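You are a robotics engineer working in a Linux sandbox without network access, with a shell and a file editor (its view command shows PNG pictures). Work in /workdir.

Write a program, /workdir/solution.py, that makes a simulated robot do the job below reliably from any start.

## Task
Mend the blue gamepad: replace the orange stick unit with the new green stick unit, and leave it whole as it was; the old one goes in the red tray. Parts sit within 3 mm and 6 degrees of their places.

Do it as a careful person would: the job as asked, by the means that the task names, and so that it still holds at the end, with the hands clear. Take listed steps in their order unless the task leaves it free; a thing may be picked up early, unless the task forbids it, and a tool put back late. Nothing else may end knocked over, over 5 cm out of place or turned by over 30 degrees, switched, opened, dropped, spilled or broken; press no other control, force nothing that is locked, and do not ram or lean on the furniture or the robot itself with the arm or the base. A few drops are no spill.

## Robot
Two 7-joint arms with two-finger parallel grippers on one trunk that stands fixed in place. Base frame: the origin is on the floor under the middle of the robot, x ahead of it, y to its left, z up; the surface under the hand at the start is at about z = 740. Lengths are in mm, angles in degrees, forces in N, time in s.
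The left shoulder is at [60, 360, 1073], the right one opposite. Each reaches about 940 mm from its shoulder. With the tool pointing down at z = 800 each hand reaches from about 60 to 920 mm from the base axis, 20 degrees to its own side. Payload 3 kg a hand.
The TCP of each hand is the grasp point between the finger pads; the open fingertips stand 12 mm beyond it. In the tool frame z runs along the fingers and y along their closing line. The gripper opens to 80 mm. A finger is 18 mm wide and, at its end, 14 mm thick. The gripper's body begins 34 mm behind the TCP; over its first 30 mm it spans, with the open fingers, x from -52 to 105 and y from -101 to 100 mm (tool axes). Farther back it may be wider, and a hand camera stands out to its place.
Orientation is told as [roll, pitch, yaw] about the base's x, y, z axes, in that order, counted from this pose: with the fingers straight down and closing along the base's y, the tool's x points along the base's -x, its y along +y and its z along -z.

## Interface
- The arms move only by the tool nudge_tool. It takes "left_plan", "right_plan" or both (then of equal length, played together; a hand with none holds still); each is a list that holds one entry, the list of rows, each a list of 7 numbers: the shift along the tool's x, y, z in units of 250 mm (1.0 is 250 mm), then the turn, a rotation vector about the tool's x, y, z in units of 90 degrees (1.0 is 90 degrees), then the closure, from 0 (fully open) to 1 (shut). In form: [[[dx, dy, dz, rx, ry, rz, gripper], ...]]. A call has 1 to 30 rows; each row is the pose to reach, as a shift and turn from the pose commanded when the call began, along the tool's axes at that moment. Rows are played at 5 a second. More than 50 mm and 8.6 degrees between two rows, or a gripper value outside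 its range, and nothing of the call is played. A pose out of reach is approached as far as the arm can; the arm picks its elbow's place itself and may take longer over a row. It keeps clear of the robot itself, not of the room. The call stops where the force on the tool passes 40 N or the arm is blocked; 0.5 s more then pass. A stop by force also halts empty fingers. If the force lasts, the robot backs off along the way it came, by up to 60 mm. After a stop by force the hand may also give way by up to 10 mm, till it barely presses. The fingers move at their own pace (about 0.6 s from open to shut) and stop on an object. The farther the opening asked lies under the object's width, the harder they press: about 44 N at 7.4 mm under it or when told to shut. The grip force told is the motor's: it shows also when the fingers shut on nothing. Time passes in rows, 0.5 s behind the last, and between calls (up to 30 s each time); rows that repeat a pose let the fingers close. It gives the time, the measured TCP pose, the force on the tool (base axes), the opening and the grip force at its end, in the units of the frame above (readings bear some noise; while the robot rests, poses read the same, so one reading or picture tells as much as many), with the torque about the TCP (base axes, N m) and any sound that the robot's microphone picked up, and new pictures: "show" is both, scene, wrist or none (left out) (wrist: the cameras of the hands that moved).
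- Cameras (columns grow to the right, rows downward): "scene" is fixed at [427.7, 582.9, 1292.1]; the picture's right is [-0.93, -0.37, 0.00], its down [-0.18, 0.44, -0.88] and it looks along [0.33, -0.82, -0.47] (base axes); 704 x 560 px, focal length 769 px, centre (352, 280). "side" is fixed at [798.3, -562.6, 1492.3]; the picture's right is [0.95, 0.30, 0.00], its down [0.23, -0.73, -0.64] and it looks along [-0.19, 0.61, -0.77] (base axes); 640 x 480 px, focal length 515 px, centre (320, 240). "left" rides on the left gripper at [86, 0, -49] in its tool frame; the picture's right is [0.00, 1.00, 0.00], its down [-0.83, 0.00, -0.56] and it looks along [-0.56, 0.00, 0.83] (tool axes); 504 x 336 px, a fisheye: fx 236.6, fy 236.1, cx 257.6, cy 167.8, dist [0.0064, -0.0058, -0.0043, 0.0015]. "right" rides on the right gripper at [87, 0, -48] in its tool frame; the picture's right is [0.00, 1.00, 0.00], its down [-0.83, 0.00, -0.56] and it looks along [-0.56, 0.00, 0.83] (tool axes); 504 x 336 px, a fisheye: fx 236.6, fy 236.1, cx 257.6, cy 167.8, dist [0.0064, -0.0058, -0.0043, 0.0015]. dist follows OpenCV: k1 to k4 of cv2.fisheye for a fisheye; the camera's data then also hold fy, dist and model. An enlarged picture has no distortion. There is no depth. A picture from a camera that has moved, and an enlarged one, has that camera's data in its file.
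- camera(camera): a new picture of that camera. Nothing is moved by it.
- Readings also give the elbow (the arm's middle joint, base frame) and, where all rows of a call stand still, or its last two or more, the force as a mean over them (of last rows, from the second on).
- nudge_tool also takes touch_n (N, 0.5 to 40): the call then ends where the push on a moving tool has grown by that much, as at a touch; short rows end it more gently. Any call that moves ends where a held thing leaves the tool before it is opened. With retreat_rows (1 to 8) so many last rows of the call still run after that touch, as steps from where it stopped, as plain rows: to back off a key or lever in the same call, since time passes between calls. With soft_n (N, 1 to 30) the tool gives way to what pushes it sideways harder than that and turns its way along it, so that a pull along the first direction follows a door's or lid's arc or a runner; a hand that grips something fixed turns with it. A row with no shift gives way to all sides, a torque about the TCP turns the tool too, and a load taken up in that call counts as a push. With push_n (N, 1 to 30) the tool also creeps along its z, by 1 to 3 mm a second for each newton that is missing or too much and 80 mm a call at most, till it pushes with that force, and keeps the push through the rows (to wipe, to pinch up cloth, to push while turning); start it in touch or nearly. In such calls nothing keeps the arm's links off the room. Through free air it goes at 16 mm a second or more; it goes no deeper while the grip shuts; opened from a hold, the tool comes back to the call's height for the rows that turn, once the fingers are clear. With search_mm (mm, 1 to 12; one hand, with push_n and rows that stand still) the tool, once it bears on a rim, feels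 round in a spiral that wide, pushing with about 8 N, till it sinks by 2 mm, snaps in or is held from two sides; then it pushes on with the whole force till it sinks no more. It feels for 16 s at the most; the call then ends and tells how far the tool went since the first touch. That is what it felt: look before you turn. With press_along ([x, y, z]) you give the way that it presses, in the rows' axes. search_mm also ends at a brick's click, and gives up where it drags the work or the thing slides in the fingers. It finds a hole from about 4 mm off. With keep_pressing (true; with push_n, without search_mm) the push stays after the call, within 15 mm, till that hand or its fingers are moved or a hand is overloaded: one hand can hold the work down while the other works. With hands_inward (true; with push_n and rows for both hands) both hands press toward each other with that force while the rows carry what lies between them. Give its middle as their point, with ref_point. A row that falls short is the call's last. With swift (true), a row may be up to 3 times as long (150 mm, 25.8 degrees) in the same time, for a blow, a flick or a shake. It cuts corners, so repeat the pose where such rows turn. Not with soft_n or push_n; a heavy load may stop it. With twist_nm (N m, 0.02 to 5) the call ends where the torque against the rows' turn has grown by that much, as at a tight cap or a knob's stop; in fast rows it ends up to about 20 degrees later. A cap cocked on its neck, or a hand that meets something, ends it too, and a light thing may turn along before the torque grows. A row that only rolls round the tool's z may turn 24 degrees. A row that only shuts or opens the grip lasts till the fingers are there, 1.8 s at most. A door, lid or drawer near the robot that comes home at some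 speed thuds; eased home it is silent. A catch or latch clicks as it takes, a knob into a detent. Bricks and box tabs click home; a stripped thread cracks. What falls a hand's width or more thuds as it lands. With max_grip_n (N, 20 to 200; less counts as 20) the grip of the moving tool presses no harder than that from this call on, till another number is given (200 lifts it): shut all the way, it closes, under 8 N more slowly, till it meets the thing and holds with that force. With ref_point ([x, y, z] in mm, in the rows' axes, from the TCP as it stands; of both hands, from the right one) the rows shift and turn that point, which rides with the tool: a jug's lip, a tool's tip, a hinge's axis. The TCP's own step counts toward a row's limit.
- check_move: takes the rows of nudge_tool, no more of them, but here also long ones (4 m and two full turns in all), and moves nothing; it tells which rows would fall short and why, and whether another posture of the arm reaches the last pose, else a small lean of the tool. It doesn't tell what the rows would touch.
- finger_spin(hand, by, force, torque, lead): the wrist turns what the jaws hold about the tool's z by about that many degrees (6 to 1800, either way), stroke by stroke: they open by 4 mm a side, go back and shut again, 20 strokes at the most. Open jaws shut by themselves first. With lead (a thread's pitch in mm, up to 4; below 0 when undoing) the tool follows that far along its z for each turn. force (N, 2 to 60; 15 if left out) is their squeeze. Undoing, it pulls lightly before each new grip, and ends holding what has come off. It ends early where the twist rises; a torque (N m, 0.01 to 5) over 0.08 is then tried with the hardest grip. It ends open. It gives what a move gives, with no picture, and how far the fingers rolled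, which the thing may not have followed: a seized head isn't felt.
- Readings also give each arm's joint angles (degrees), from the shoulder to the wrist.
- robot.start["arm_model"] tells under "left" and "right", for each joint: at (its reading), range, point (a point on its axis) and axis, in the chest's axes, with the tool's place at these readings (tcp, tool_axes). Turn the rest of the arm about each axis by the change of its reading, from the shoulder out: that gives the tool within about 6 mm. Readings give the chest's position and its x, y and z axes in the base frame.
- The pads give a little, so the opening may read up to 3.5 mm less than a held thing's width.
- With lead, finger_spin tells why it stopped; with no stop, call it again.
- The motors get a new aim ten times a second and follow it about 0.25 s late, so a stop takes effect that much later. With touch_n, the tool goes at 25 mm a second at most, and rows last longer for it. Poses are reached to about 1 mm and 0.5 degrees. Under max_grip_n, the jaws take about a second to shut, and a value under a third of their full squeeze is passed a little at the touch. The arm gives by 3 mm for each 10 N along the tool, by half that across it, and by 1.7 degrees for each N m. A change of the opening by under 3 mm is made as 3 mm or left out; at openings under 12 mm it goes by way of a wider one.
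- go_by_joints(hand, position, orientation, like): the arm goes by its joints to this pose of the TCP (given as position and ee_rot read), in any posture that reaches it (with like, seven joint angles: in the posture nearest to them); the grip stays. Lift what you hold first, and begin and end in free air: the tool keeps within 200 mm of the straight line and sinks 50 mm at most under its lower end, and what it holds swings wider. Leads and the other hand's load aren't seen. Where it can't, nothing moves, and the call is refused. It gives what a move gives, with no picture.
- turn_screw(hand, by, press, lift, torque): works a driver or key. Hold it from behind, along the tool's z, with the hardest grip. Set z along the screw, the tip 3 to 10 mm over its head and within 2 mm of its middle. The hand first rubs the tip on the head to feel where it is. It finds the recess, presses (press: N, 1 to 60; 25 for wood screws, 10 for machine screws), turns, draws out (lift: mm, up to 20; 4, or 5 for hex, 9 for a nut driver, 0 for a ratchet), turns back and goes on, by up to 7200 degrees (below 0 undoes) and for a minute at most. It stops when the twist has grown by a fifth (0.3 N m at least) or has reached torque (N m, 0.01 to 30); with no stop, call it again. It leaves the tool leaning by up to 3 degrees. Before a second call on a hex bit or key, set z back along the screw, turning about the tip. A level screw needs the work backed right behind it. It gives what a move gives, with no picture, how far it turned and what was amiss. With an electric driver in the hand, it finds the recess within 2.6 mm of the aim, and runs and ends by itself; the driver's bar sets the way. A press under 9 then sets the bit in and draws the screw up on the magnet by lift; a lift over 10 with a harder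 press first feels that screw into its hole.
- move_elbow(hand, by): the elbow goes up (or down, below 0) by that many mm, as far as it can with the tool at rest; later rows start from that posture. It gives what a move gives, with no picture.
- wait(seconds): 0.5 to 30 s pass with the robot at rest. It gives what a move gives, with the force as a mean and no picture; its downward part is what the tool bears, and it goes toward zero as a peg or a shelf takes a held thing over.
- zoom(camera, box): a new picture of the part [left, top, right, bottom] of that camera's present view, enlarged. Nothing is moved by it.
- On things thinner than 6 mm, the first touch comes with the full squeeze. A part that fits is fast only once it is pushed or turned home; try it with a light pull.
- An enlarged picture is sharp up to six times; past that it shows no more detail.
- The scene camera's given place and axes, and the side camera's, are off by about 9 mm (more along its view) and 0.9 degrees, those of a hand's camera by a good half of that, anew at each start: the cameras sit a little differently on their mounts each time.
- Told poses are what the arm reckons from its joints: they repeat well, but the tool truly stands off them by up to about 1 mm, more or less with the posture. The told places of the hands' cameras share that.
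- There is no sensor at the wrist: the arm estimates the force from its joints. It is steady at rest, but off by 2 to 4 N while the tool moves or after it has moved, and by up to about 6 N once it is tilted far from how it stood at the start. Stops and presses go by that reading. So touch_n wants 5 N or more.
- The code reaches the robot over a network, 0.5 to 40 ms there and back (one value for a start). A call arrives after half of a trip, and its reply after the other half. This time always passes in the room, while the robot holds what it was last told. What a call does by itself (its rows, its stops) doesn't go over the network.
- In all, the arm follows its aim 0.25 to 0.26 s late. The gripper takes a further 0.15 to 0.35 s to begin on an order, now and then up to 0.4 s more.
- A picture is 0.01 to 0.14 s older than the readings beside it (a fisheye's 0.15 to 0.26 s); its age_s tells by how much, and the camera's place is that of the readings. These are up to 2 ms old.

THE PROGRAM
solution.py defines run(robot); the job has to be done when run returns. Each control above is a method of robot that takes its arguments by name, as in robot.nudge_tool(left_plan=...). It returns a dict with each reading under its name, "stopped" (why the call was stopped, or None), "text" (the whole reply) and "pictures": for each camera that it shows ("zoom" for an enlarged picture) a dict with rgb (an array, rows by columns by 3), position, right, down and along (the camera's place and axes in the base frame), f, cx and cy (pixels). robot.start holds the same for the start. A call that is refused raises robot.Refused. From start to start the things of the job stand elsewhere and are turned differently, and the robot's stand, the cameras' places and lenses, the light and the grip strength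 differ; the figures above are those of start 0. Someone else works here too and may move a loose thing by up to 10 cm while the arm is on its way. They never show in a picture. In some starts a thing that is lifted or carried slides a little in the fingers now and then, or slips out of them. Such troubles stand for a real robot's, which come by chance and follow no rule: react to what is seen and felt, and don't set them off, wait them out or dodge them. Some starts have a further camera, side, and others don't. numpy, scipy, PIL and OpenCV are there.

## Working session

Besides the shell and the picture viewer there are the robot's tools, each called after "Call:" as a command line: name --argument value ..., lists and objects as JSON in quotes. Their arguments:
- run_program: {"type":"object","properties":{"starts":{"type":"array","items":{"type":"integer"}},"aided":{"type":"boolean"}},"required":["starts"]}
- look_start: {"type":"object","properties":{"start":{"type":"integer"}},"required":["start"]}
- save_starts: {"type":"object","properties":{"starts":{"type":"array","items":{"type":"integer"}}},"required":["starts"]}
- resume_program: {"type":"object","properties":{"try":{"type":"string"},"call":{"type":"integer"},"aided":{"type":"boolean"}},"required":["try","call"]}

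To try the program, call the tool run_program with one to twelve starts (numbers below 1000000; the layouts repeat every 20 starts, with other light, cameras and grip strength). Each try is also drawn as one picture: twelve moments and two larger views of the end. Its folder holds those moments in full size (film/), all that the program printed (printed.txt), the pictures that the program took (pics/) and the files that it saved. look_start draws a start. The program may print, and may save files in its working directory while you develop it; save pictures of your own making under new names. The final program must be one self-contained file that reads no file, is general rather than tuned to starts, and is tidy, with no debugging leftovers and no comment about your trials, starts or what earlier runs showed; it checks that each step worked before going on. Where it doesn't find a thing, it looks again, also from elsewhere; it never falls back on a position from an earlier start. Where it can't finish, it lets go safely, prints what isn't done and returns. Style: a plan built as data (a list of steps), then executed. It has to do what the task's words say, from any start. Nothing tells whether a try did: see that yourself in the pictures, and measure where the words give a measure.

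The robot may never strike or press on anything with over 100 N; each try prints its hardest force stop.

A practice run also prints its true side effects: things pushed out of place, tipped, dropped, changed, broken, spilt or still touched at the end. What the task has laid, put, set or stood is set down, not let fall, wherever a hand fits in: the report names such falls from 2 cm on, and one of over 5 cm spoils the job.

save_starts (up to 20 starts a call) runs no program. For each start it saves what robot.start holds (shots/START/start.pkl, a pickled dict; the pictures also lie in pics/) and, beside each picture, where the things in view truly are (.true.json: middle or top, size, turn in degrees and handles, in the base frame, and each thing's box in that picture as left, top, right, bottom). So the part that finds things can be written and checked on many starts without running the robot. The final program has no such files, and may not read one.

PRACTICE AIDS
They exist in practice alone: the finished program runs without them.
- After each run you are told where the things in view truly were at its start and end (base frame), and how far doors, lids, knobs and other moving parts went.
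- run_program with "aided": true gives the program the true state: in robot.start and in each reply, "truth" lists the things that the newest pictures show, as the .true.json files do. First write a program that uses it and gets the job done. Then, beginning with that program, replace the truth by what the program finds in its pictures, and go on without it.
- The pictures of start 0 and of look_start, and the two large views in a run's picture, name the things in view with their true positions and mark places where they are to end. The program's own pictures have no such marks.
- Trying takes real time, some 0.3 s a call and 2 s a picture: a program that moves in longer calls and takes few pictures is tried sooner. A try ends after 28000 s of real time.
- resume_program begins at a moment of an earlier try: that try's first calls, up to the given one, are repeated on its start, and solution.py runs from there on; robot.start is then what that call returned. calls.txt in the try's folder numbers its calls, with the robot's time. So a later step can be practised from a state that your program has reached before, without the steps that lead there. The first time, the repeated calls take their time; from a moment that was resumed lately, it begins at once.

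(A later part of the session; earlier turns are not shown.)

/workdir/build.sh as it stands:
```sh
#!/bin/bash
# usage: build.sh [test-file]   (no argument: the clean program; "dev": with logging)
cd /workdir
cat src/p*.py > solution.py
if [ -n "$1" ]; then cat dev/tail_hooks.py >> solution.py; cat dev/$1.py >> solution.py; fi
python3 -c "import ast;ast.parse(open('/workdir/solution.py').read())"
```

```bash
cd /workdir && ./build.sh && cat solution.py | sed -n 1,560p
```

```text
"""Mends the gamepad: thumb grips and cover off, orange stick unit into the tray, green one in,
cover and thumb grips back on. Things are found by fitting their outlines to the hands' pictures."""
from collections import namedtuple
from contextlib import suppress
from itertools import cycle

import cv2
import numpy as np
from scipy.ndimage import map_coordinates, maximum_filter1d
from scipy.spatial import ConvexHull
from scipy.spatial.transform import Rotation

UP = np.array([0.0, 0.0, 1.0])
DOWNWARD = np.diag([-1.0, 1.0, -1.0])


# ---------------------------------------------------------------- geometry

def turn(vector):
    """The rotation matrix of a rotation vector in degrees."""
    return Rotation.from_rotvec(np.array(vector, float), degrees=True).as_matrix()


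def turn_vector(matrix):
    return Rotation.from_matrix(matrix).as_rotvec(degrees=True)


def wrap(angle, period=360.0):
    return (angle + period / 2) % period - period / 2


class Pose:
    """A place p and axes R; `pose @ x` carries a pose or points into the outer frame."""

    def __init__(self, p=(0, 0, 0), R=np.eye(3)):
        self.p, self.R = np.array(p, float), np.array(R, float)

    def __matmul__(self, other):
        if isinstance(other, Pose):
            return Pose(self.p + self.R @ other.p, self.R @ other.R)
        return self.p + np.asarray(other, float) @ self.R.T

    def inverse(self):
        return Pose(-self.R.T @ self.p, self.R.T)

    def shifted(self, by):
        return Pose(self.p + by, self.R)

    def nudged(self, step):
        """Shifted by step[:3] and turned by step[3:], both in the outer frame's axes."""
        return Pose(self.p + step[:3], turn(step[3:]) @ self.R)

    @property
    def yaw(self):
        return np.degrees(np.arctan2(self.R[1, 0] - self.R[0, 1], self.R[0, 0] + self.R[1, 1]))

    @property
    def tilt(self):
        return np.degrees(np.arccos(np.clip(self.R[2, 2], -1, 1)))


def upright(p, yaw=0.0):
    return Pose(p, turn(yaw * UP))


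def between(start, goal, pace):
    """Poses of a tool, `pace` mm apart, up to the goal; it turns by way of its downward pose."""
    first, last = (np.r_[pose.p, turn_vector(pose.R @ DOWNWARD)] for pose in (start, goal))
    count = int(max(np.linalg.norm((last - first)[:3]) / pace, np.linalg.norm((last - first)[3:]) / 7.5)) + 1
    return [Pose(step[:3], turn(step[3:]) @ DOWNWARD) for step in np.linspace(first, last, count + 1)[1:]]


class Solid:
    """A convex piece of a thing. Its outline stands out in `tint`; without one it only hides."""

    def __init__(self, points, tint=None):
        self.points, self.tint = np.array(points, float), tint
        self.planes = np.unique(ConvexHull(self.points).equations.round(6), axis=0)
        self.middle = self.points.mean(axis=0)
        self.radius = np.linalg.norm(self.points - self.middle, axis=1).max()

    def entry(self, origins, rays, margin=0.0):
        """How far along each ray it is first met, if grown by `margin`; infinite for a miss."""
        gap = margin - (origins @ self.planes[:, :3].T + self.planes[:, 3])
        rate = rays @ self.planes[:, :3].T
        along = gap / np.where(np.abs(rate) < 1e-9, 1e-9, rate)
        near = np.where(rate <= -1e-9, along, 0).max(axis=1)
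        far = np.where(rate > -1e-9, along, np.inf).min(axis=1)
        return np.where(near < far, near, np.inf)


def entries(solids, origin, rays):
    """Those of the solids that rays from a point come near, each with how far along they enter it."""
    offsets = np.array([solid.middle for solid in solids]) - origin
    passing = (offsets ** 2).sum(axis=1) - ((rays @ offsets.T) ** 2).max(axis=0, initial=0)
    return [(solid, solid.entry(origin, rays)) for solid, gap in zip(solids, passing) if gap < solid.radius ** 2]


def block(xs, ys, zs, tint=None):
    return Solid([(x, y, z) for x in xs for y in ys for z in zs], tint)


def lathed(x, y, profile, tint=None):
    """A round, upright solid from (radius, height) pairs."""
    angles = np.linspace(0, 2 * np.pi, 28, endpoint=False)
    return Solid([(x + r * np.cos(a), y + r * np.sin(a), z) for r, z in profile for a in angles], tint)


def moved(solids, pose):
    return [Solid(pose @ solid.points, solid.tint) for solid in solids]


def headway(points, bodies, margin):
    """How high each point stands over the bodies, if those are grown by `margin`."""
    heights = np.full(len(points), np.inf)
    for body in bodies:
        inward = body.pose.inverse()
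        above = inward @ (points + 500 * UP)
        down = inward.R @ -UP
        for solid in body.solids:
            offsets = solid.middle - above
            near = (offsets ** 2).sum(axis=1) - (offsets @ down) ** 2 < (solid.radius + 2 * margin) ** 2
            if near.any():
                heights[near] = np.minimum(heights[near], solid.entry(above[near], down, margin) - 500)
    return heights


# ---------------------------------------------------------------- pictures

TINTS = {
    'not blue': lambda r, g, b: np.maximum(r, g) - b,
    'warm': lambda r, g, b: r - b,
    'light': lambda r, g, b: (r + g + b) / 3,
    'dark': lambda r, g, b: -np.maximum(np.maximum(r, g), b),
    'white': lambda r, g, b: np.minimum(np.minimum(r, g), b),
    'green': lambda r, g, b: 200 * (g - np.maximum(r, b)) / (r + g + b + 40),
    'orange': lambda r, g, b: 300 * np.minimum(r - g, 3 * (g - b)) / (r + g + b + 40),
}


class Camera:
    """A hand's camera: its pose on the tool, its wide lens and the gains that make grey grey."""

    def __init__(self, picture, tool):
        axes = np.array([picture['right'], picture['down'], picture['along']], float).T
        self.pose = tool.inverse() @ Pose(picture['position'], Rotation.from_matrix(axes).as_matrix())
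        self.leeway = np.array([5, 5, 5, 1, 1, 1.0])
        self.wide = picture
        pixels = np.asarray(picture['rgb'], np.float32).reshape(-1, 3)
        pixels = pixels[pixels.min(axis=1) > 25]
        level = pixels.mean(axis=1, keepdims=True)
        self.gains = 172 / np.median(level) / np.median(pixels / level, axis=0)


class View:
    """One picture, with the pose and the shape of the hand that took it."""

    def __init__(self, picture, camera, tool, hand):
        self.rgb = np.asarray(picture['rgb'], np.float32) * camera.gains
        self.camera, self.tool, self.hand = camera, tool, hand
        self.focal = np.array([picture['f'], picture.get('fy', picture['f'])], float)
        self.centre = np.array([picture['cx'], picture['cy']], float) - 0.5
        self.bend = [*picture['dist'][::-1], 1] if picture.get('model') == 'fisheye' else None
        self.tinted = {}

    @property
    def eye(self):
        return self.tool @ self.camera.pose

    def project(self, points):
        eye = self.eye
        q = (np.asarray(points, float) - eye.p) @ eye.R
        if self.bend is None:
            return self.centre + self.focal * q[..., :2] / np.maximum(q[..., 2:], 1.0)
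        radius = np.maximum(np.hypot(q[..., 0], q[..., 1]), 1e-9)
        angle = np.arctan2(radius, q[..., 2])
        scale = angle * np.polyval(self.bend, angle ** 2) / radius
        return self.centre + self.focal * q[..., :2] * scale[..., None]

    def rays(self, pixels):
        q = (np.asarray(pixels, float) - self.centre) / self.focal
        depth = np.ones_like(q[..., :1])
        if self.bend is not None:
            angle = radius = np.maximum(np.linalg.norm(q, axis=-1, keepdims=True), 1e-9)
            for _ in range(4):
                angle = radius / np.polyval(self.bend, angle ** 2)
            q, depth = q * np.sin(angle) / radius, np.cos(angle)
        rays = np.concatenate([q, depth], -1) @ self.eye.R.T
        return rays / np.linalg.norm(rays, axis=-1, keepdims=True)

    def on_level(self, pixels, z):
        rays, origin = self.rays(pixels), self.eye.p
        return origin + rays * (z - origin[2]) / rays[..., 2:]

    def pixels_per_mm(self, point):
        return self.focal[0] / max((point - self.eye.p) @ self.eye.R[:, 2], 30.0)

    def holds(self, pixels, margin=0):
        return ((pixels >= margin) & (pixels <= np.array(self.rgb.shape[1::-1]) - 1 - margin)).all(-1)

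    def sample(self, tint, pixels, blur):
        if (tint, blur) not in self.tinted:
            plain = TINTS[tint](*np.moveaxis(self.rgb, -1, 0))
            self.tinted[tint, blur] = cv2.GaussianBlur(plain, (0, 0), blur)
        return cv2.remap(self.tinted[tint, blur], pixels.astype(np.float32), None, cv2.INTER_LINEAR,
                         borderMode=cv2.BORDER_REPLICATE)

    def fall(self, tint, inner, outer, blur):
        """How much a tint falls from the inner to the outer pixels; for 'any', how the colour changes."""
        if tint == 'any':
            return np.hypot(self.fall('light', inner, outer, blur), self.fall('warm', inner, outer, blur)) * 0.7
        return self.sample(tint, inner, blur) - self.sample(tint, outer, blur)


# ---------------------------------------------------------------- fitting shapes to pictures

class Body:
    """A shape at a pose: in the base frame or, if `held`, in the tool's. A fit may shift and
    turn it by about `leeway` (mm and degrees in that frame's axes; 0 keeps it fixed)."""

    def __init__(self, solids, pose, leeway=(0,) * 6, held=False):
        self.solids, self.pose, self.held = solids, pose, held
        self.leeway = np.array(leeway, float)
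        self.match = self.seen = 0.0

    def placed(self, view):
        return view.tool @ self.pose if self.held else self.pose

    def evidence(self):
        """How much speaks for the fitted pose: a long outline on edges says more than a short one."""
        return (self.match - 0.4) * np.sqrt(self.seen)


class Outline:
    """Points on those rims of a body that a view should show, and the edges found near them."""

    def __init__(self, view, body, others=()):
        self.view, self.body = view, body
        pose = body.placed(view)
        self.scale = view.pixels_per_mm(pose.p)
        rims = [self.rim(solid, pose) for solid in body.solids if solid.tint]
        self.points, self.normals, self.tints = (np.concatenate(part) for part in zip(*rims))
        self.pixels = view.project(pose @ self.points)
        self.keep(view.holds(self.pixels, 3))
        self.keep(~self.hidden(pose, [body, view.hand, *others]))
        self.edges, self.weights = self.pixels, np.zeros(len(self.pixels))

    def rim(self, solid, pose):
        pixels = self.view.project(pose @ solid.points)
        start = cv2.convexHull(pixels.astype(np.float32), returnPoints=False).ravel()
        end = np.roll(start, -1)
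        sides = pixels[end] - pixels[start]
        lengths = np.maximum(np.linalg.norm(sides, axis=1), 1e-6)
        marks = np.r_[0, np.cumsum(lengths)]
        count = int(np.clip(marks[-1] / max(2.0, 0.8 * self.scale), 8, 240))
        at = (np.arange(count) + 0.5) * marks[-1] / count
        side = np.searchsorted(marks, at) - 1
        share = ((at - marks[side]) / lengths[side])[:, None]
        points = solid.points[start[side]] * (1 - share) + solid.points[end[side]] * share
        normals = (sides[:, ::-1] * [1, -1] / lengths[:, None])[side]
        return points, normals, np.full(count, solid.tint, 'U12')

    def keep(self, chosen):
        self.points, self.normals = self.points[chosen], self.normals[chosen]
        self.tints, self.pixels = self.tints[chosen], self.pixels[chosen]

    def hidden(self, pose, bodies):
        """Which points lie behind a solid, or in front of one of their own tint."""
        origin = self.view.eye.p
        distance = np.linalg.norm(pose @ self.points - origin, axis=1)
        rays = self.view.rays(self.pixels + self.normals * max(1.0, 0.6 * self.scale))
        lost = np.zeros(len(rays), bool)
        for body in set(bodies):
            inward = body.placed(self.view).inverse()
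            for solid, entry in entries(body.solids, inward @ origin, rays @ inward.R.T):
                lost |= (entry < distance - 1.5) | (np.isfinite(entry) & (self.tints == solid.tint))
        return lost

    def steps(self, shifts, width):
        """The fall of the tint across each point (rows) when moved by each of the shifts."""
        falls = np.zeros(shifts.shape[:2])
        for tint in set(self.tints):
            mine = self.tints == tint
            at = self.pixels[mine, None] + shifts[mine]
            across = self.normals[mine, None] * width
            falls[mine] = self.view.fall(tint, at - across, at + across, width)
        return falls

    def slide(self, slack, steps=16, contrast=15):
        """Moves the whole outline by up to `slack` mm to where it fits best; gives its score.
        An edge counts in full from about `contrast` on."""
        if len(self.pixels) < 6:
            return 0.0
        pace = max(1.0, round(max(0.5, slack / steps) * self.scale))
        line = np.arange(-round(slack * self.scale / pace), round(slack * self.scale / pace) + 1) * pace
        shifts = np.stack(np.meshgrid(line, line), -1).reshape(-1, 2)
        falls = self.steps(np.broadcast_to(shifts, (len(self.pixels), *shifts.shape)), pace)
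        scores = np.average(np.tanh(falls / contrast), axis=0, weights=np.where(self.tints == 'any', 0.3, 1))
        self.pixels = self.pixels + shifts[scores.argmax()]
        return scores.max()

    def promise(self, slack):
        """A quick, rough score of how well the outline can be slid onto edges."""
        self.keep(slice(None, None, 1 + len(self.pixels) // 60))
        return self.slide(slack, 10, 50)

    def find_edges(self, reach):
        """Looks across each point, `reach` mm either way, for a near and strong edge."""
        span = max(2.0, reach * self.scale)
        line = np.arange(-np.ceil(span * 2) - 1, np.ceil(span * 2) + 2) / 2
        falls = self.steps(self.normals[:, None] * line[:, None], 1.0)
        middle = falls[:, 1:-1]
        peaks = np.where((middle >= falls[:, :-2]) & (middle > falls[:, 2:]), np.maximum(middle, 0), 0)
        best = (peaks * np.exp(-(line[1:-1] / span) ** 2)).argmax(axis=1)
        rows = np.arange(len(best))
        before, top, after = (falls[rows, best + k] for k in range(3))
        fine = 0.25 * (before - after) / np.minimum(before - 2 * top + after, -1e-6)
        self.edges = self.pixels + self.normals * (line[best + 1] + np.clip(fine, -0.25, 0.25))[:, None]
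        self.weights = np.clip((peaks[rows, best] - 2) / 8, 0, 1)

    def misses(self):
        """How far (mm) each point stands off its edge."""
        pixels = self.view.project(self.body.placed(self.view) @ self.points)
        return ((pixels - self.edges) * self.normals).sum(axis=1) / self.scale

    def hits(self):
        """1 for each point that lies on its edge, a half for one of a black rim in a black shadow."""
        hits = 1.0 * ((np.abs(self.misses()) < max(0.45, 0.8 / self.scale)) & (self.weights > 0.1))
        unsure = (hits == 0) & (self.tints == 'dark')
        if unsure.any() and not self.body.held:
            beyond = (self.pixels + self.normals * self.scale)[unsure, None]
            hits[unsure] = 0.5 * (self.view.sample('dark', beyond, 1.0)[:, 0] > -22)
        return hits


def settle(outlines, movers, origins, softness):
    """Robust least squares on the poses of the movers, each tied to its origin by its leeway."""
    free = [(mover, axis) for mover in movers for axis in np.flatnonzero(mover.leeway)]
    weights = np.concatenate([outline.weights for outline in outlines])
    ties = np.array([mover.leeway[axis] ** -2 for mover, axis in free])
    for _ in range(3):
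        misses = np.concatenate([outline.misses() for outline in outlines])
        slopes, strain = [], []
        for mover, axis in free:
            pose, origin = mover.pose, origins[mover]
            mover.pose = pose.nudged(np.eye(6)[axis] * 0.01)
            slopes.append((np.concatenate([outline.misses() for outline in outlines]) - misses) / 0.01)
            mover.pose = pose
            strain.append(np.r_[pose.p - origin.p, turn_vector(pose.R @ origin.R.T)][axis])
        slopes = np.array(slopes)
        trust = weights / (1 + (misses / softness) ** 2) ** 2 / 0.4 ** 2
        stiffness = (slopes * trust) @ slopes.T + np.diag(ties)
        step = -np.linalg.solve(stiffness, slopes @ (trust * misses) + ties * strain)
        for (mover, axis), amount in zip(free, step):
            mover.pose = mover.pose.nudged(np.eye(6)[axis] * amount)


def fit(sights, others=(), slack=0.0, camera=None):
    """Fits bodies (and the camera's mount, if given) to pictures; sights are (view, body) pairs.
    Each body is left with `match`, the share of its outline that lies on edges, and `seen`."""
    bodies = list(dict.fromkeys(body for _, body in sights))
    movers = bodies + ([camera] if camera else [])
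    origins = {mover: mover.pose for mover in movers}
    for round_number, reach in enumerate((1.6, 1.6, 1.0, 0.6)):
        outlines = [Outline(view, body, others) for view, body in sights]
        for outline in outlines:
            if slack and round_number == 0:
                outline.slide(slack)
            outline.find_edges(reach)
        if any(mover.leeway.any() for mover in movers):
            settle(outlines, movers, origins, reach / 2 + (slack if round_number == 0 else 0))
    for body in bodies:
        hits = np.concatenate([outline.hits() for outline in outlines if outline.body is body])
        body.seen, body.match = len(hits), hits.sum() / max(len(hits), 20)


# ---------------------------------------------------------------- shapes (mm, z up from the foot)

def hand_shape(opening):
    """The black pads, the fingers and the palm, in the tool's frame."""
    inner = opening / 2 if opening > 1 else -1.57
    solids = [block((-31, 31), (-101, 101), (-100, -34))]
    for side in (-1, 1):
        solids += [
            Solid([(x, side * (inner + y), z) for y in (0, 10)
                   for x, z in ((8.66, 9.4), (8.66, -5.5), (-9, -6.0), (-9, 9))], 'dark'),
            Solid([(x, side * (inner + y), z) for x in (-9.5, 9.5)
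                   for y, z in ((8.2, -5), (16.5, -5), (25, -34), (34, -34))]),
            block((-8.5, 8.5), (side * (inner + 11), side * (inner + 15)), (-5, 9))]
        if opening > 70:
            solids.append(block((-11, 11), (side * (inner - 1.5), side * (inner + 2)), (-7, 13)))
    return Body(solids, Pose(), held=True)


def hand_points(opening):
    """Points all over that side of a hand which faces the work, in the tool's frame."""
    fingers = [(x, side * (opening / 2 + y), z) for side in (-1, 1) for x in (-9, 0, 9)
               for y, z in ((0, 12.3), (7, 12.3), (14, 12.3), (17, -5), (25, -20))]
    ribs = ((-60, -130, 50), (-52, -46, 50), (-31, -34, 101), (31, -34, 101), (63, -41, 45), (95, -48, 45),
            (105, -64, 45))
    ribs = np.concatenate([np.linspace(*pair, int(np.linalg.norm(np.subtract(*pair)[:2]) / 8) + 2)
                           for pair in zip(ribs, ribs[1:])] + [[(-31, z, 101) for z in range(-100, -34, 8)]])
    return np.array(fingers + [(x, y, z) for x, z, half in ribs for y in np.linspace(-half, half, int(half / 3))])


def unit_shape(colour):
    """A stick unit: two coloured plates on a metal case, and the stem."""
    plates = [block((-7.8, 7.8), (side * 7.65, side * 10.85), (0.15, 13.25), colour) for side in (-1, 1)]
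    return plates + [block((-8.7, 8.7), (-7.8, 7.8), (0, 13.9)), block((-8.9, 8.9), (-8, 8), (14.1, 14.2), 'any'),
                     lathed(0, 0, [(3.08, 14.2), (3.08, 27.4), (1.35, 30.9)], 'any')]


# The gamepad's origin is on the board under the cover's middle; its handles point along -x.
BUTTON = [(4.86, 26.4), (4.86, 26.8), (3.7, 28.2)]
WING = [(x, y, z) for z in (0, 25.1) for x, y in ((-25, 36), (-55, 51), (-63, 65), (-57, 79), (-35, 83), (15, 78),
                                                  (41, 62), (41, 39))]
GAMEPAD = [
    lathed(24.7, -54.5, BUTTON, 'not blue'), lathed(14.15, -65.05, BUTTON, 'not blue'),
    lathed(14.15, -43.9, BUTTON, 'not blue'),
    block((2.7, 25.4), (50.55, 58.25), (25.3, 28.15), 'not blue'),
    block((10.2, 17.9), (43.05, 65.75), (25.3, 28.15), 'not blue'),
    block((26.3, 29.6), (7.2, 15), (25.4, 25.8), 'not blue'),
    block((26.3, 29.6), (-15, -7.2), (25.4, 25.8), 'not blue'),
    block((22.3, 36), (-40, 40), (2, 25.1)), block((-25, 22), (-40, 40), (2, 14.8)),
    *(block((30, 45), (side * 30, side * 65), (2, 23)) for side in (-1, 1)),
    *(block((-22, 22), (side * 35.4, side * 45), (2, 25.1)) for side in (-1, 1)),
    *(Solid([(x, side * y, z) for x, y, z in WING]) for side in (-1, 1))]
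COVER = [
    Solid([(sx * (21.95 - a), sy * (35.15 - b), z) for sx in (-1, 1) for sy in (-1, 1)
           for a, b, z in ((0.6, 0.6, 18.35), (0, 0.6, 17.75), (0.6, 0, 17.75), (0, 0.6, 0), (0.6, 0, 0))], 'white'),
    block((12.3, 15.6), (-12.05, 12.05), (18.35, 18.45), 'orange'),
    *(lathed(-3, y, [(7.45, 18.35), (7.45, 18.45)], 'any') for y in (-17.7, 17.7))]
THUMB = [lathed(0, 0, [(10.5, 10), (10.5, 15.6), (9, 17)], 'dark'), lathed(0, 0, [(6, 0), (6, 10)], 'dark')]
COVER_SEAT = Pose([0, 0, 15.05])
SOCKETS = [Pose([-3, y, 10.5]) for y in (-17.7, 17.7)]
THUMB_SEAT = Pose([0, 0, 21.3])

# The board on the table, its handles and pegs, and a slope that keeps the hands off what stands behind it.
BENCH = [block((-130, 130), (-280, 280), (0, -6), 'warm'), block((-900, 900), (-900, 900), (-20, -6)),
         *(block((-50, 50), (side * 263, side * 273), (0, 37)) for side in (-1, 1)),
         *(block((-39, -31), (y - 4, y + 4), (0, 7.5)) for y in (-165, -225)),
         Solid([(x, y, z) for y in (-350, 350) for x, z in ((146, -6), (332, 270), (332, -6))])]
TRAY = [block((-44, 44), (-52, 52), (0, 4)),
        *(block((side * 34, side * 45), (-53, 53), (0, 22)) for side in (-1, 1)),
        *(block((-45, 45), (side * 45, side * 53), (0, 22)) for side in (-1, 1))]


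# ---------------------------------------------------------------- finding things

COLOURS = {
    'board': lambda r, g, b: (r > 1.25 * b) & (g > 1.08 * b) & (r > g) & (r < 1.6 * g) & (r > 42),
    'blue': lambda r, g, b: (b > 1.3 * r + 5) & (b > 1.1 * g),
    'red': lambda r, g, b: (r > 2.2 * g + 10) & (r > 2.2 * b) & (g < 1.5 * b + 25),
    'green': lambda r, g, b: (g > 1.15 * r + 4) & (g > 1.15 * b + 4),
    'orange': lambda r, g, b: (r > 1.7 * g + 10) & (g > 1.4 * b + 5),
    'white': lambda r, g, b: (b > 0.85 * r) & (r > 0.85 * b) & (g > 70),
    'black': lambda r, g, b: np.maximum(r, b) < 0.55 * cv2.medianBlur(
        np.maximum(r, b).clip(0, 255).astype(np.uint8), 41),
}
SIZES = {'green': (3, 45), 'orange': (3, 45), 'white': (30, 110), 'black': (13, 60)}     # of a part's patch


class Patch:
    """A patch of one colour, as it would lie on a level surface; yaw is that of its short side."""

    def __init__(self, points):
        flat = points[:, :2].astype(np.float32)
        middle, size, angle = cv2.minAreaRect(flat)
        self.pose = upright([*middle, points[0, 2]], wrap(angle + (90 if size[0] > size[1] else 0), 180))
        self.points, self.size = points, np.sort(size)

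    def reaches(self, points, margin=0.0):
        return (np.abs((self.pose.inverse() @ points)[..., :2]) < self.size / 2 + margin).all(-1)


def coloured(view, colour):
    return COLOURS[colour](*np.moveaxis(cv2.GaussianBlur(view.rgb, (0, 0), 0.7), -1, 0))


def colour_at(view, colour, points):
    pixels = view.project(points)
    return map_coordinates(coloured(view, colour).astype(np.uint8), [pixels[..., 1], pixels[..., 0]], order=0)


def spaced(points, distance):
    """The points, but for those within `distance` of an earlier one."""
    kept = []
    for point in points:
        if all(np.linalg.norm(point - other) > distance for other in kept):
            kept.append(point)
    return kept


def patches(view, colour, z, lengths, bridge=1, within=None):
    """The patches of a colour whose long side is within `lengths`; `bridge` pixels of gap are closed.
    With `within`, only what is seen against that larger patch counts."""
    mask = coloured(view, colour)
    if within:
        pixels = np.moveaxis(np.indices(mask.shape)[::-1], 0, -1)
        mask &= within.reaches(view.on_level(pixels, within.pose.p[2]), -5)
    mask = cv2.morphologyEx(mask.astype(np.uint8), cv2.MORPH_CLOSE, np.ones((bridge, bridge)))
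    found = []
    for contour in cv2.findContours(mask, cv2.RETR_LIST, cv2.CHAIN_APPROX_NONE)[0]:
        pixels = contour[:, 0]
        if len(pixels) > 3 and cv2.contourArea(contour, True) <= 0 and view.rays(pixels)[:, 2].max() < -0.15:
            found.append(Patch(view.on_level(pixels, z)))
    return [patch for patch in found if lengths[0] < patch.size[1] < lengths[1]]


def best_fit(views, solids, guesses, leeway, slack, others=(), held=False):
    """The body that fits some pictures best, starting from the likeliest of the guessed poses."""
    if len(guesses) > 4:
        guesses = sorted(guesses, key=lambda guess: -sum(
            Outline(view, Body(solids, guess, held=held), others).promise(slack) for view in views))
    bodies, starts = [], [(guess, slack) for guess in guesses[:4 * len(views)]]
    for guess, reach in [(guesses[0], 0)] * (len(guesses) == 1) + starts:
        body = Body(solids, guess, leeway, held)
        sights = [(view, body) for view in views]
        fit(sights, others, reach)
        if reach:
            fit(sights, others, 3 * (len(views) > 1))
        if len(views) > 1:
            rate(body, views, others)
        bodies.append(body)
    return max(bodies, key=Body.evidence)


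def rate(body, views, others):
    """Scores a body against several pictures, each of which may be a little out of line."""
    singles = [Body(body.solids, body.pose, (0.3, 0.3, 0.3, 0, 0, 0)) for _ in views]
    fit(list(zip(views, singles)), others, 2.5)
    body.seen = sum(single.seen for single in singles)
    body.match = sum(single.match * single.seen for single in singles) / max(body.seen, 80)


def bare_spot(view, board, wanted, room, taken):
    """The place on the board nearest to `wanted` that has `room` mm of bare board round it;
    `taken` lists further (middle, radius) circles to keep off."""
    lines = [np.arange(8 - side / 2, side / 2 - 8, 2.0) for side in board.size]
    points = board.pose @ np.stack(np.meshgrid(*lines, [0.0], indexing='ij'), -1)[:, :, 0]
    clearance = 2 * cv2.distanceTransform(cv2.medianBlur(colour_at(view, 'board', points), 3), cv2.DIST_L2, 5)
    for middle, radius in taken:
        clearance = np.minimum(clearance, np.linalg.norm((points - middle)[..., :2], axis=-1) - radius)
    cost = np.linalg.norm(points - wanted, axis=-1) + 20 * np.maximum(room - clearance, 0)
    return points.reshape(-1, 3)[np.where(board.reaches(points, -0.8 * room), cost, np.inf).argmin()]


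# ---------------------------------------------------------------- the hands

GIVE = 0.45         # mm that the arm yields for each newton with which it presses down


class Trouble(Exception):
    """A step did not work out."""


def pointing(yaw, pitch=0.0):
    """Tool axes: fingers down and turned by yaw, the wrist leaning away from the camera's side by pitch."""
    return turn(yaw * UP) @ DOWNWARD @ turn([0, pitch, 0])
```

```bash
cd /workdir && grep -n -B12 -A25 '!!!!!' runs/043_start72/log.txt | cut -c1-220; ls runs/043_start72
```

```text
270-     fit 0.91/647 [ 628.6 -100.   746.8] y-0.1 t0.0
271-#304 t349 r 4 [ 625.6 -118.5  811.8] y90p-2 err [0.4 0.2 0.2] 0.2 F [0 1 2] E [ 298 -302 1288] o 18.0 g 4.1  
272-  view 57 right see_load:right_thumb_grip<put
273-     fit 0.71/56 [ 626.  -117.3  811.4] y-0.0 t0.3 held [-0.9  0.   0.8][ 2.  2. 90.]  0.1s
274-     fit 0.41/58 [ 625.9 -117.4  809.2] y-0.0 t2.0 held [-0.8  0.   2.9][ 3.  3. 90.]  0.1s
275-#308 t351 r 1 [ 625.6 -118.6  808.8] y90p-2 err [-0.5 -0.6 -0.1] 0.3 F [-3  0  0] E [ 299 -302 1288] o 18.0 g 4.1  
276-#309 t353 r 4 [ 625.6 -118.6  794.3] y90p-2 err [ 0.7 -0.2  5. ] 0.2 F [-2  0  0] E [ 304 -300 1282] o 18.0 g 4.1 touch_n=7 ['stopped in row 5 (right hand): touch']
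277-#310 t355 r 1 [ 626.3 -118.8  799.3] y90p-2 err [-0.3  0.4  1.1] 0.0 F [-2  0 -1] E [ 303 -301 1283] o 36.0 g 0.1  
278-#311 t356 r 2 [ 626.2 -118.7  819.6] y90p-2 err [-0.   0.4 -0.3] 0.0 F [ 0 -1 -1] E [ 295 -303 1293] o 36.0 g 0.1  
279-  view 58 right see_part:right_thumb_grip<release
280-     fit 0.55/59 [ 622.1 -118.4  795.1] y0.1 t0.0   0.0s
281-#314 t359 r 1 [ 626.2 -118.6  819.5] y90p-2 err [-0.   0.4  0.1] 0.0 F [-1 -2  0] E [ 295 -303 1293] o 18.0 g 0.0  
282:!!!!! the right thumb grip is not seen in its place
283-PRINT Hitch: the right thumb grip is not seen in its place
284-#317 t363 r 6 [ 626.2 -118.5  859.5] y90p-2 err [-0.2 -0.3  0.6] 0.0 F [ 1  0 -2] E [ 276 -308 1312] o 18.0 g 0.0  
285-===== right thumb grip home
286-#318 t364 r 1 [ 625.5 -117.7  830.1] y90p0 err [-0.2 -0.1  0.2] 0.3 F [-1 -1 -1] E [ 289 -300 1298] o 18.0 g 0.1  
287-#319 t365 r 1 [ 625.5 -117.7  830.1] y90p-0 err [-0.3 -0.2  0.3] 0.2 F [-1 -1 -1] E [ 289 -300 1298] o 36.0 g 0.0  
288-  view 59 right see_part:right_thumb_grip<see_from_above
289-     fit 0.52/67 [ 622.2 -118.8  795.1] y-0.1 t0.0   0.0s
290-#323 t371 r 14 [ 585.5 -117.7  926.7] y0p0 err [-0.1  0.2 -0.2] 0.2 F [ 0 -2 -2] E [ 211 -292 1355] o 36.0 g 0.0  
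291-  view 60 right lookouts<search
292-  view 61 right candidates:right_thumb_grip<search
293-     ident 0.95/93 [ 625.  -120.1  793.3] y-165 t60  0.9s
294-#328 t377 r 9 [ 625.  -120.1  832.5] y-45p-15 err [ 0.4  0.3 -0.1] 0.1 F [-1 -1  1] E [ 251 -228 1302] o 36.0 g 0.0  
295-#329 t378 r 1 [ 625.1 -120.   832.4] y-45p-15 err [0.2 0.1 0.1] 0.1 F [-2 -1  1] E [ 251 -228 1302] o 79.9 g 0.1  
296-  view 62 right examine:right_thumb_grip<search
297-#332 t383 r 15 [ 625.  -120.1  832.5] y45p-15 err [-0.  -0.2  0.4] 0.3 F [-1  1  1] E [ 290 -337 1304] o 79.9 g 0.1  
298-  view 63 right examine:right_thumb_grip<search
299-     ident 0.90/176 [ 623.2 -119.8  790.2] y10 t23  2.5s
300-#336 t388 r 1 [ 622.1 -121.1  825.5] y50p-15 err [ 0.1  0.1 -0.2] 0.2 F [ 2  0 -1] E [ 296 -346 1298] o 79.9 g 0.0  
301-#337 t390 r 1 [ 622.1 -121.   825.4] y50p-15 err [-0.   0.1 -0. ] 0.1 F [ 2  0 -1] E [ 296 -346 1298] o 35.4 g 0.0  
302-  view 64 right see_part:right_thumb_grip<line_up
303-     fit 0.91/86 [ 621.5 -122.5  797.7] y9.9 t22.9   0.1s
304-#341 t392 r 1 [ 622.4 -121.5  820.7] y50p-20 err [ 0.3 -0.8  0.3] 0.1 F [0 1 0] E [ 301 -354 1294] o 35.4 g 0.0  
305-#342 t394 r 5 [ 622.4 -121.5  794.6] y50p-20 err [-0.4 -0.  -0. ] 0.1 F [2 0 2] E [ 314 -348 1278] o 35.4 g 0.1 touch_n=8 
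306-#343 t396 r 1 [ 622.3 -121.5  794.6] y50p-20 err [-0.2  0.1  0.4] 0.1 F [1 1 2] E [ 314 -348 1278] o 20.4 g 11.9 max_grip_n=45 
307-#344 t397 r 4 [ 622.4 -121.5  806.6] y50p-20 err [-0.1  0.1 -0.2] 0.1 F [ 0  0 -3] E [ 308 -351 1285] o 20.4 g 11.7  
calls.txt
film
film.png
i008.pkl
i009.pkl
i010.pkl
i061.pkl
i062.pkl
log.txt
pics
printed.txt
solution.py
v001.pkl
v002.pkl
v003.pkl
v004.pkl
v005.pkl
v006.pkl
v007.pkl
v008.pkl
v009.pkl
v010.pkl
v011.pkl
v012.pkl
v013.pkl
v014.pkl
v015.pkl
v016.pkl
v017.pkl
v018.pkl
v019.pkl
v020.pkl
v021.pkl
v022.pkl
v023.pkl
v024.pkl
v025.pkl
v026.pkl
v027.pkl
v028.pkl
v029.pkl
v030.pkl
v031.pkl
v032.pkl
v033.pkl
v034.pkl
v035.pkl
v036.pkl
v037.pkl
v038.pkl
v039.pkl
v040.pkl
v041.pkl
v042.pkl
v043.pkl
v044.pkl
v045.pkl
v046.pkl
v047.pkl
v048.pkl
v049.pkl
v050.pkl
v051.pkl
v052.pkl
v053.pkl
v054.pkl
v055.pkl
v056.pkl
v057.pkl
v058.pkl
v059.pkl
v060.pkl
v061.pkl
v062.pkl
v063.pkl
v064.pkl
v065.pkl
v066.pkl
v067.pkl
v068.pkl
v069.pkl
v070.pkl
v071.pkl
```

```bash
cd /workdir && sed -n 560,960p solution.py
```

```text
def pitch_of(axis):
    """The pitch at which a hand holds an axis, given in the tool's frame, upright."""
    return np.degrees(np.arctan2(axis[0], -axis[2]))


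class Hand:
    def __init__(self, robot, side):
        self.robot, self.side = robot, side
        outward = 1 if side == 'left' else -1
        self.shoulder = np.array([60, 360 * outward, 1073])
        self.rest = Pose([480, 430 * outward, 1000], DOWNWARD)
        self.read(robot.start)
        self.aim, self.width = self.pose, 80.0
        self.camera = Camera(robot.start['pictures'][side], self.pose)
        self.calibrated, self.load, self.snapped = False, None, False

    def read(self, reply):
        axes = Rotation.from_euler('xyz', reply[self.side + '_ee_rot'], degrees=True).as_matrix()
        self.pose = Pose(reply[self.side + '_position'], axes @ DOWNWARD)
        self.opening = reply[self.side + '_opening']
        self.force = np.array(reply[self.side + '_ft_force'], float)
        self.reply = reply
        if 'snap' in reply['text'].partition('heard:')[2]:
            self.snapped = True

    @property
    def grips(self):
        """Whether the fingers press on something."""
        return self.opening > 2 and self.reply[self.side + '_finger_force'] > 1

    def plan(self, poses):
        inward = self.aim.inverse()
        rows = [np.r_[step.p / 250, turn_vector(step.R) / 90, 1 - self.width / 80].tolist()
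                for step in (inward @ pose for pose in poses)]
        return {self.side + '_plan': [rows]}

    def reaches(self, pose):
        way = between(self.aim, pose, 45)
        return 'every row is in reach' in self.robot.check_move(**self.plan(way[::-3][::-1]))['text']

    def follow(self, way, dwell=1, **options):
        """Goes through the poses, one a row; tells whether it got to the last unhindered."""
        length = 30 - dwell
        for poses in (way[first:first + length] for first in range(0, len(way), length)):
            goal = poses[-1]
            self.read(self.robot.nudge_tool(**self.plan(poses + [goal] * dwell), **options))
            miss = np.r_[self.pose.p - goal.p, turn_vector(self.pose.R @ goal.R.T)]
            if self.reply['stopped'] or np.abs(miss).max() > 3 or 'push_n' in options:
                self.aim = self.pose
                return False
            self.aim = goal.nudged(miss - 0.7 * np.clip(miss, -0.8, 0.8))
        return True

    def move(self, goal, pace=40.0, **options):
        return self.follow(between(self.aim, goal, pace), **options)

    def rise(self, height, pace=15.0):
        return self.move(self.aim.shifted(height * UP), pace)

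    def raise_elbow(self):
        """Brings the elbow over the arm, so that it does not swing out sideways as the arm folds."""
        for _ in range(3):
            height = self.reply[self.side + '_elbow'][2]
            with suppress(self.robot.Refused):
                self.read(self.robot.move_elbow(hand=self.side, by=100))
            if self.reply[self.side + '_elbow'][2] < height + 15:
                break

    def push(self, force, **options):
        """Presses straight down with a force and eases off again; gives the height that it got to."""
        self.move(self.aim, dwell=12, push_n=force, press_along=list(self.pose.R.T @ -UP), **options)
        reached = self.pose.p[2]
        self.rise(GIVE * max(self.force[2] - 2, 0), pace=4)
        self.aim = self.pose
        return reached

    def set_jaws(self, width, **options):
        if width != self.width:
            self.width = width
            self.move(self.aim, dwell=3, **options)

    def shut_on(self, hold):
        """Shuts the fingers and tells whether they found the width expected; if not, they open again."""
        self.set_jaws(hold.shut, max_grip_n=45)
        holding = self.grips and abs(self.opening - hold.width) <= 3
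        if not holding:
            self.set_jaws(hold.gap)
        return holding

    def view(self, picture):
        return View(picture, self.camera, self.pose, hand_shape(self.opening))

    def look_wide(self):
        self.read(self.robot.wait(seconds=0.5))
        return self.view(self.robot.camera(camera=self.side)['pictures'][self.side])

    def look(self, point, radius):
        """An enlarged picture of what lies within `radius` mm of a point."""
        self.read(self.robot.wait(seconds=0.5))
        wide = self.view(self.camera.wide)
        size = np.array(wide.rgb.shape[1::-1])
        half = np.clip(wide.focal[0] * np.arctan2(radius, np.linalg.norm(point - wide.eye.p)), 42, 150)
        middle = np.clip(wide.project(point), half, size - half)
        box = [int(edge) for edge in np.r_[middle - half, middle + half]]
        return self.view(self.robot.zoom(camera=self.side, box=box)['pictures']['zoom'])


# ---------------------------------------------------------------- the parts

# A way to grip: the closing line in the part's frame (None: any line square to its axis),
# the part's width along it, the openings to ask for round the part and on it, and the point
# on its axis to aim at when it lies askew.
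Hold = namedtuple('Hold', 'line width gap shut core')
LENGTHWISE = (0, 0, 1)


def squared(pose, line):
    """A part's pose in the tool's frame once the pads have centred it and squared it to them."""
    across = pose.R @ line if line else np.array([0, 1, 0]) - pose.R[1, 2] * pose.R[:, 2]
    swing = Rotation.align_vectors([[0, 1, 0]], [across * np.sign(across[1])])[0].as_matrix()
    return Pose(swing @ pose.p * [1, 0, 1], swing @ pose.R)


class Part:
    """A loose part. Its frame lies where the TCP usually grips it. Each kind of part gives:

    height   of that point above its foot
    holds    the ways to grip it, the usual one first, and `yaw`, the hand's against it in that one
    period   the degrees of yaw after which it looks the same (0: it is round)
    rests    the tilts at which it can lie on a level surface
    room     the radius of bare board that it needs
    play     how far it may shift and turn in the fingers
    lift     how high above its seat it is lined up, and `proud`, how high it may stand when let go
    press    the force that seats it after that
    """

    def __init__(self, name, shape, colours, berth):
        self.name, self.colours, self.berth = name, colours, berth
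        self.solids = moved(shape, Pose([0, 0, -self.height]))
        self.points = np.concatenate([solid.points for solid in self.solids])
        low, high = self.points.min(axis=0), self.points.max(axis=0)
        self.box = np.stack(np.meshgrid(*np.linspace(low, high, 5).T), -1).reshape(-1, 3)
        self.centre, self.top, self.radius = (low + high) / 2, high[2], np.linalg.norm(high - low) / 2
        self.pose = self.last = None        # in the base frame: where it is; where it was last known
        self.seat = self.home = None        # on the gamepad: where it is mounted; where it belongs
        self.held = self.hold = None        # in the tool's frame, while it is gripped
        self.failed_grips = []              # the tool's axes in attempts to take it that came to nothing
        self.failed_looks = 0               # after each, it is looked at from other sides
        self.topples = 0                    # after each, it is set down elsewhere and turned otherwise

    def on(self, support):
        return support @ Pose([0, 0, self.height])

    def lose(self, point):
        self.pose, self.seat, self.last = None, None, point

    def lies_at(self, pose, shift, angle):
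        """Whether it is within so many mm and degrees of a pose."""
        off = pose.inverse() @ self.pose
        spin = wrap(off.yaw, self.period) if self.period else 0
        return np.linalg.norm(off @ self.centre - self.centre) < shift and max(off.tilt, abs(spin)) < angle

    def attitudes(self, tilt):
        """Rotations that lay it at a tilt, in all directions."""
        flat, resting = tilt % 180 == 0, tilt in self.rests
        for heading in [0] if flat else range(0, 360, 20 if resting else 30):
            for spin in range(0, self.period or 1, 12 if flat else 90 if resting else 45):
                yield turn(heading * UP) @ turn([0, tilt, 0]) @ turn(spin * UP)


class StickUnit(Part):
    holds = [Hold(None, 5, 18, 0, 1), Hold((0, 1, 0), 21, 33, 0, -17), Hold((1, 0, 0), 17, 29, 0, -17),
             Hold(LENGTHWISE, 30, 43, 0, -14)]
    height, yaw = 29.5, 0
    period, rests, room, play = 180, (0, 90), 26, (2, 0.2, 2, 0, 4, 6)
    lift, proud, press = 16, 1.8, 0


class ThumbGrip(Part):
    holds = [Hold(None, 19, 36, 18.2, -3.5), Hold(LENGTHWISE, 16, 32, 13, -8)]
    height, yaw = 16.5, 90
    period, rests, room, play = 0, (0, 66, 90, 180), 30, (1, 0.2, 0.3, 0, 3, 0)
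    lift, proud, press = 16, 6, 8


class Cover(Part):
    holds = [Hold((1, 0, 0), 43, 58, 0, -11), Hold((0, 1, 0), 69.5, 80, 0, -11)]
    height, yaw = 24.0, 90
    period, rests, room, play = 360, (0, 90, 180), 48, (3, 0.2, 2, 0.3, 5, 0.5)
    lift, proud, press = 36, 3, 26


# ---------------------------------------------------------------- the job

SURE = 0.6          # the share of an outline that has to lie on edges for a thing to count as seen
PITCHES = (-32, -20, -10, 0, 10, 20, 35, 52)    # as far as a hand can lean with its tips on the board
LEANING = (20, 42, 66, 114, 138, 160)           # tilts at which a part may lie against something
LOOKOUTS = ((-40, 0, 180), (-80, 0, 250), (40, -50, 190), (-10, 150, 210), (-10, -170, 210), (-170, 0, 190))
SPARE_BERTHS = ((-60, 150), (-65, -190))        # from the gamepad, like the parts' own
NOOKS = ((-37, 14), (-54, 40), (-72, 68), (-35, 94), (0, 91), (36, 80), (56, 52), (48, 16))     # in its shadow


class Job:
    def __init__(self, robot):
        self.robot = robot
        self.left, self.right = self.hands = Hand(robot, 'left'), Hand(robot, 'right')
        self.parts = {part.name: part for part in (
            ThumbGrip('right thumb grip', THUMB, ['black'], (-65, -215)),
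            ThumbGrip('left thumb grip', THUMB, ['black'], (5, -125)),
            Cover('cover', COVER, ['white', 'orange'], (-70, -130)),
            StickUnit('old unit', unit_shape('orange'), ['orange'], (-85, 0)),
            StickUnit('new unit', unit_shape('green'), ['green'], (-85, 0)),
            StickUnit('sound unit', unit_shape('green'), ['green'], (-90, 50)))}
        seats = {'right thumb grip': SOCKETS[0] @ THUMB_SEAT, 'left thumb grip': SOCKETS[1] @ THUMB_SEAT,
                 'cover': COVER_SEAT, 'sound unit': SOCKETS[0], 'old unit': SOCKETS[1]}
        for name, seat in seats.items():
            self.parts[name].seat = self.parts[name].home = self.parts[name].on(seat)
        self.gamepad = self.board = self.tray = self.overview = None
        self.level = 745.0      # of the board; a guess until it has been measured
        self.surveyed = self.steadying = False
        self.calibration_heights = {hand: cycle((88, 132, 110)) for hand in self.hands}

    # ------------------------------------------------------------ what is known

    def set_gamepad(self, pose):
        self.gamepad = pose
        for part in self.parts.values():
            if part.seat:
                part.pose = pose @ part.seat

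    def gamepad_body(self, leeway=(0,) * 6, without=None):
        mounted = [moved(part.solids, part.seat) for part in self.parts.values() if part.seat and part is not without]
        return Body(sum(mounted, GAMEPAD), self.gamepad, leeway)

    def loose_parts(self, without=None):
        return [part for part in self.parts.values() if part.pose and not part.seat and part is not without]

    def surroundings(self, without=None):
        """All that is known to stand on the bench."""
        if not (self.gamepad and self.tray):
            return []
        fixtures = [Body(solids, upright([*patch.pose.p[:2], self.level], patch.pose.yaw))
                    for solids, patch in ((BENCH, self.board), (TRAY, self.tray))]
        loose = [Body(part.solids, part.pose) for part in self.loose_parts(without)]
        return fixtures + loose + [self.gamepad_body(without=without)]

    def in_sight(self, without):
        """Those surroundings that may hide a part."""
        return self.surroundings(without)[1:]

    def bare_place(self, part, berth):
        taken = [(other.pose @ other.centre, 0.7 * other.room) for other in self.loose_parts(part)]
        spot = bare_spot(self.overview, self.board, self.gamepad @ [*berth, 0], part.room, taken)
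        return upright([*spot[:2], self.level], self.gamepad.yaw + 70 * part.topples)

    # ------------------------------------------------------------ moving about

    def over_all(self, pose):
        """The pose, raised until the hand clears everything, however far it opens or shuts."""
        points = np.concatenate([hand_points(opening) for opening in (0, 28, 56, 80)])
        return pose.shifted(max(0, -headway(pose @ points, self.surroundings(), 5).min()) * UP)

    def go(self, hand, goal, exactly=True):
        """Takes a hand to a pose: an empty one high over everything, a loaded one slowly and low."""
        pace = 22 if hand.load else 40
        way = between(hand.aim, goal, pace)
        if np.linalg.norm((goal.p - hand.aim.p)[:2]) > 6 or np.abs(turn_vector(goal.R @ hand.aim.R.T)).max() > 12:
            points, bodies = hand_points(hand.opening), self.surroundings()
            if hand.load:
                points = np.r_[points, hand.load.held @ hand.load.box]
            floor = self.level + (12 if hand.load else 52)
            crossing = [hand.aim] + way
            lacking = [max(0, floor - (pose @ points)[:, 2].min(), -headway(pose @ points, bodies, 8).min())
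                       for pose in crossing]
            heights = [pose.p[2] for pose in crossing] + maximum_filter1d(np.array(lacking, float), 3)
            heights = np.minimum(np.maximum.accumulate(heights), np.maximum.accumulate(heights[::-1])[::-1])
            stops = [hand.aim] + [Pose([*pose.p[:2], z], pose.R) for pose, z in zip(crossing, heights)] + [goal]
            way = [pose for leg in zip(stops, stops[1:]) for pose in between(*leg, pace + 4)]
        if not hand.follow(way) and (exactly or hand.reply['stopped']):
            if hand.grips or not hand.load:
                self.surveyed = False
            raise Trouble(f'the {hand.side} hand did not get where it was sent')

    def withdraw(self, hand):
        if np.linalg.norm(hand.aim.p - hand.rest.p) > 5:
            hand.raise_elbow()
            self.go(hand, hand.rest)

    def call(self, hand):
        """Makes room for a hand to work."""
        if not self.steadying:
            self.withdraw(self.left if hand is self.right else self.right)
        if self.right.calibrated and not hand.calibrated:
            self.calibrate(hand)
        return hand

    def hand_for(self, point):
        return self.right if np.linalg.norm((point - self.right.shoulder)[:2]) < 820 else self.left

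    # ------------------------------------------------------------ looking

    def lookouts(self, about):
        """Wide pictures of the bench round a point, from one place after another."""
        for shift in LOOKOUTS:
            hand = self.call(self.hand_for(about + shift) if self.right.calibrated else self.right)
            hand.raise_elbow()
            self.go(hand, Pose(about + shift, DOWNWARD), exactly=False)
            yield hand, hand.look_wide()

    def find_things(self, view):
        """Finds the board, the tray and, roughly, the gamepad; tells whether all are there."""
        boards = [patch for patch in patches(view, 'board', self.level, (480, 720), 3) if 220 < patch.size[0] < 320]
        if not boards:
            return False
        board = boards[0]
        blue = [patch.points for patch in patches(view, 'blue', self.level + 15, (30, 220), 5)
                if board.reaches(patch.pose.p, -15)]
        trays = [patch for patch in patches(view, 'red', self.level + 20, (85, 135), 3)
                 if board.reaches(patch.pose.p, 40)]
        if not (blue and trays):
            return False
        shell = Patch(np.concatenate(blue))
        if not 130 < shell.size[1] < 200:
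            return False
        plate = Body(BENCH[:1], board.pose, (10, 10, 0, 0, 0, 2))
        for slack in (14, 0):
            fit([(view, plate)], slack=slack)
        self.board, self.tray = Patch(plate.pose @ BENCH[0].points), trays[0]
        self.set_gamepad(upright([*(shell.pose @ [10, 0, 0])[:2], self.level], shell.pose.yaw))
        return True

    def survey(self):
        """Finds the board, the tray and the gamepad."""
        about = self.gamepad.p + 70 * UP if self.gamepad else np.array([640, -40, 820])
        view = next((view for _, view in self.lookouts(about) if self.find_things(view)), None)
        if not view:
            raise Trouble('the board, the gamepad and the tray were not all seen')
        if not self.right.calibrated:
            self.calibrate(self.right)
            self.find_things(view)
        self.visit_gamepad()
        self.overview, self.surveyed = view, True

    def calibrate(self, hand):
        """Finds how a camera sits on its hand, from the hand's own pads and the gamepad.
        Each attempt is made from another height, so that other things lie behind the pads."""
        middle, mount = self.gamepad @ [0, 0, 30], hand.camera.pose
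        self.go(hand, Pose(middle + [-20, 0, next(self.calibration_heights[hand])], DOWNWARD), exactly=False)
        hand.set_jaws(80)
        wide_open = hand.look(hand.pose.p, 65)
        hand.set_jaws(0)
        shut = hand.look(hand.pose.p, 30)
        hand.set_jaws(36)
        wide_open.hand, shut.hand = hand_shape(80), hand_shape(0)
        gamepad, witness = self.gamepad_body((15, 15, 9, 0, 0, 3)), self.gamepad_body()
        sights = [(hand.look(middle, 90), gamepad), (shut, shut.hand)]

        def likeness(depth):
            hand.camera.pose = mount @ Pose([0, 0, depth])
            return Outline(*sights[0]).slide(24) + Outline(wide_open, wide_open.hand).slide(12)

        hand.camera.pose = mount @ Pose([0, 0, max(range(-28, 29, 4), key=likeness)])
        fit(sights[:1], slack=24)
        fit(sights, slack=8, camera=hand.camera)
        if hand is self.right:
            self.set_gamepad(gamepad.pose)
            self.go(hand, Pose(self.gamepad @ [0, -10, 120], pointing(90)), exactly=False)
            witness = self.gamepad_body((9, 9, 9, 0, 0, 3))
            sights.append((hand.look(self.gamepad @ [0, 0, 30], 80), witness))
            fit(sights, slack=10, camera=hand.camera)
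        sights.append((wide_open, wide_open.hand))
        for slack in (3, 0):
            fit(sights, slack=slack, camera=hand.camera)
        agreed = np.linalg.norm(gamepad.pose.p - witness.pose.p) < (2.5 if hand is self.right else 4)
        if not agreed or any(body.match < (0.82 if body.held else 0.55) for _, body in sights):
            hand.camera.pose, self.surveyed = mount, False
            raise Trouble(f'the {hand.side} camera could not be calibrated')
        hand.calibrated = True
        if hand is self.right:
            self.level = (gamepad.pose.p[2] + witness.pose.p[2]) / 2

    def see_gamepad(self, hand, slack=3.0):
        """Measures the gamepad anew from where the hand is."""
        view = hand.look(self.gamepad @ [5, 0, 28], 72)
        body = self.gamepad_body((slack, slack, 0.4, 0, 0, 2))
        others = [Body(hand.load.solids, hand.load.held, held=True)] if hand.load else []
        fit([(view, body)], others, slack)
        fit([(view, body)], others)
        if body.match < 0.5:
            self.surveyed = False
            raise Trouble('the gamepad is not where it was')
        self.set_gamepad(body.pose)

    def visit_gamepad(self):
        hand = self.call(self.right)
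        self.go(hand, Pose(self.gamepad @ [-10, 0, 105], pointing(self.gamepad.yaw)), exactly=False)
        self.see_gamepad(hand, 14)

    def see_part(self, hand, part):
```

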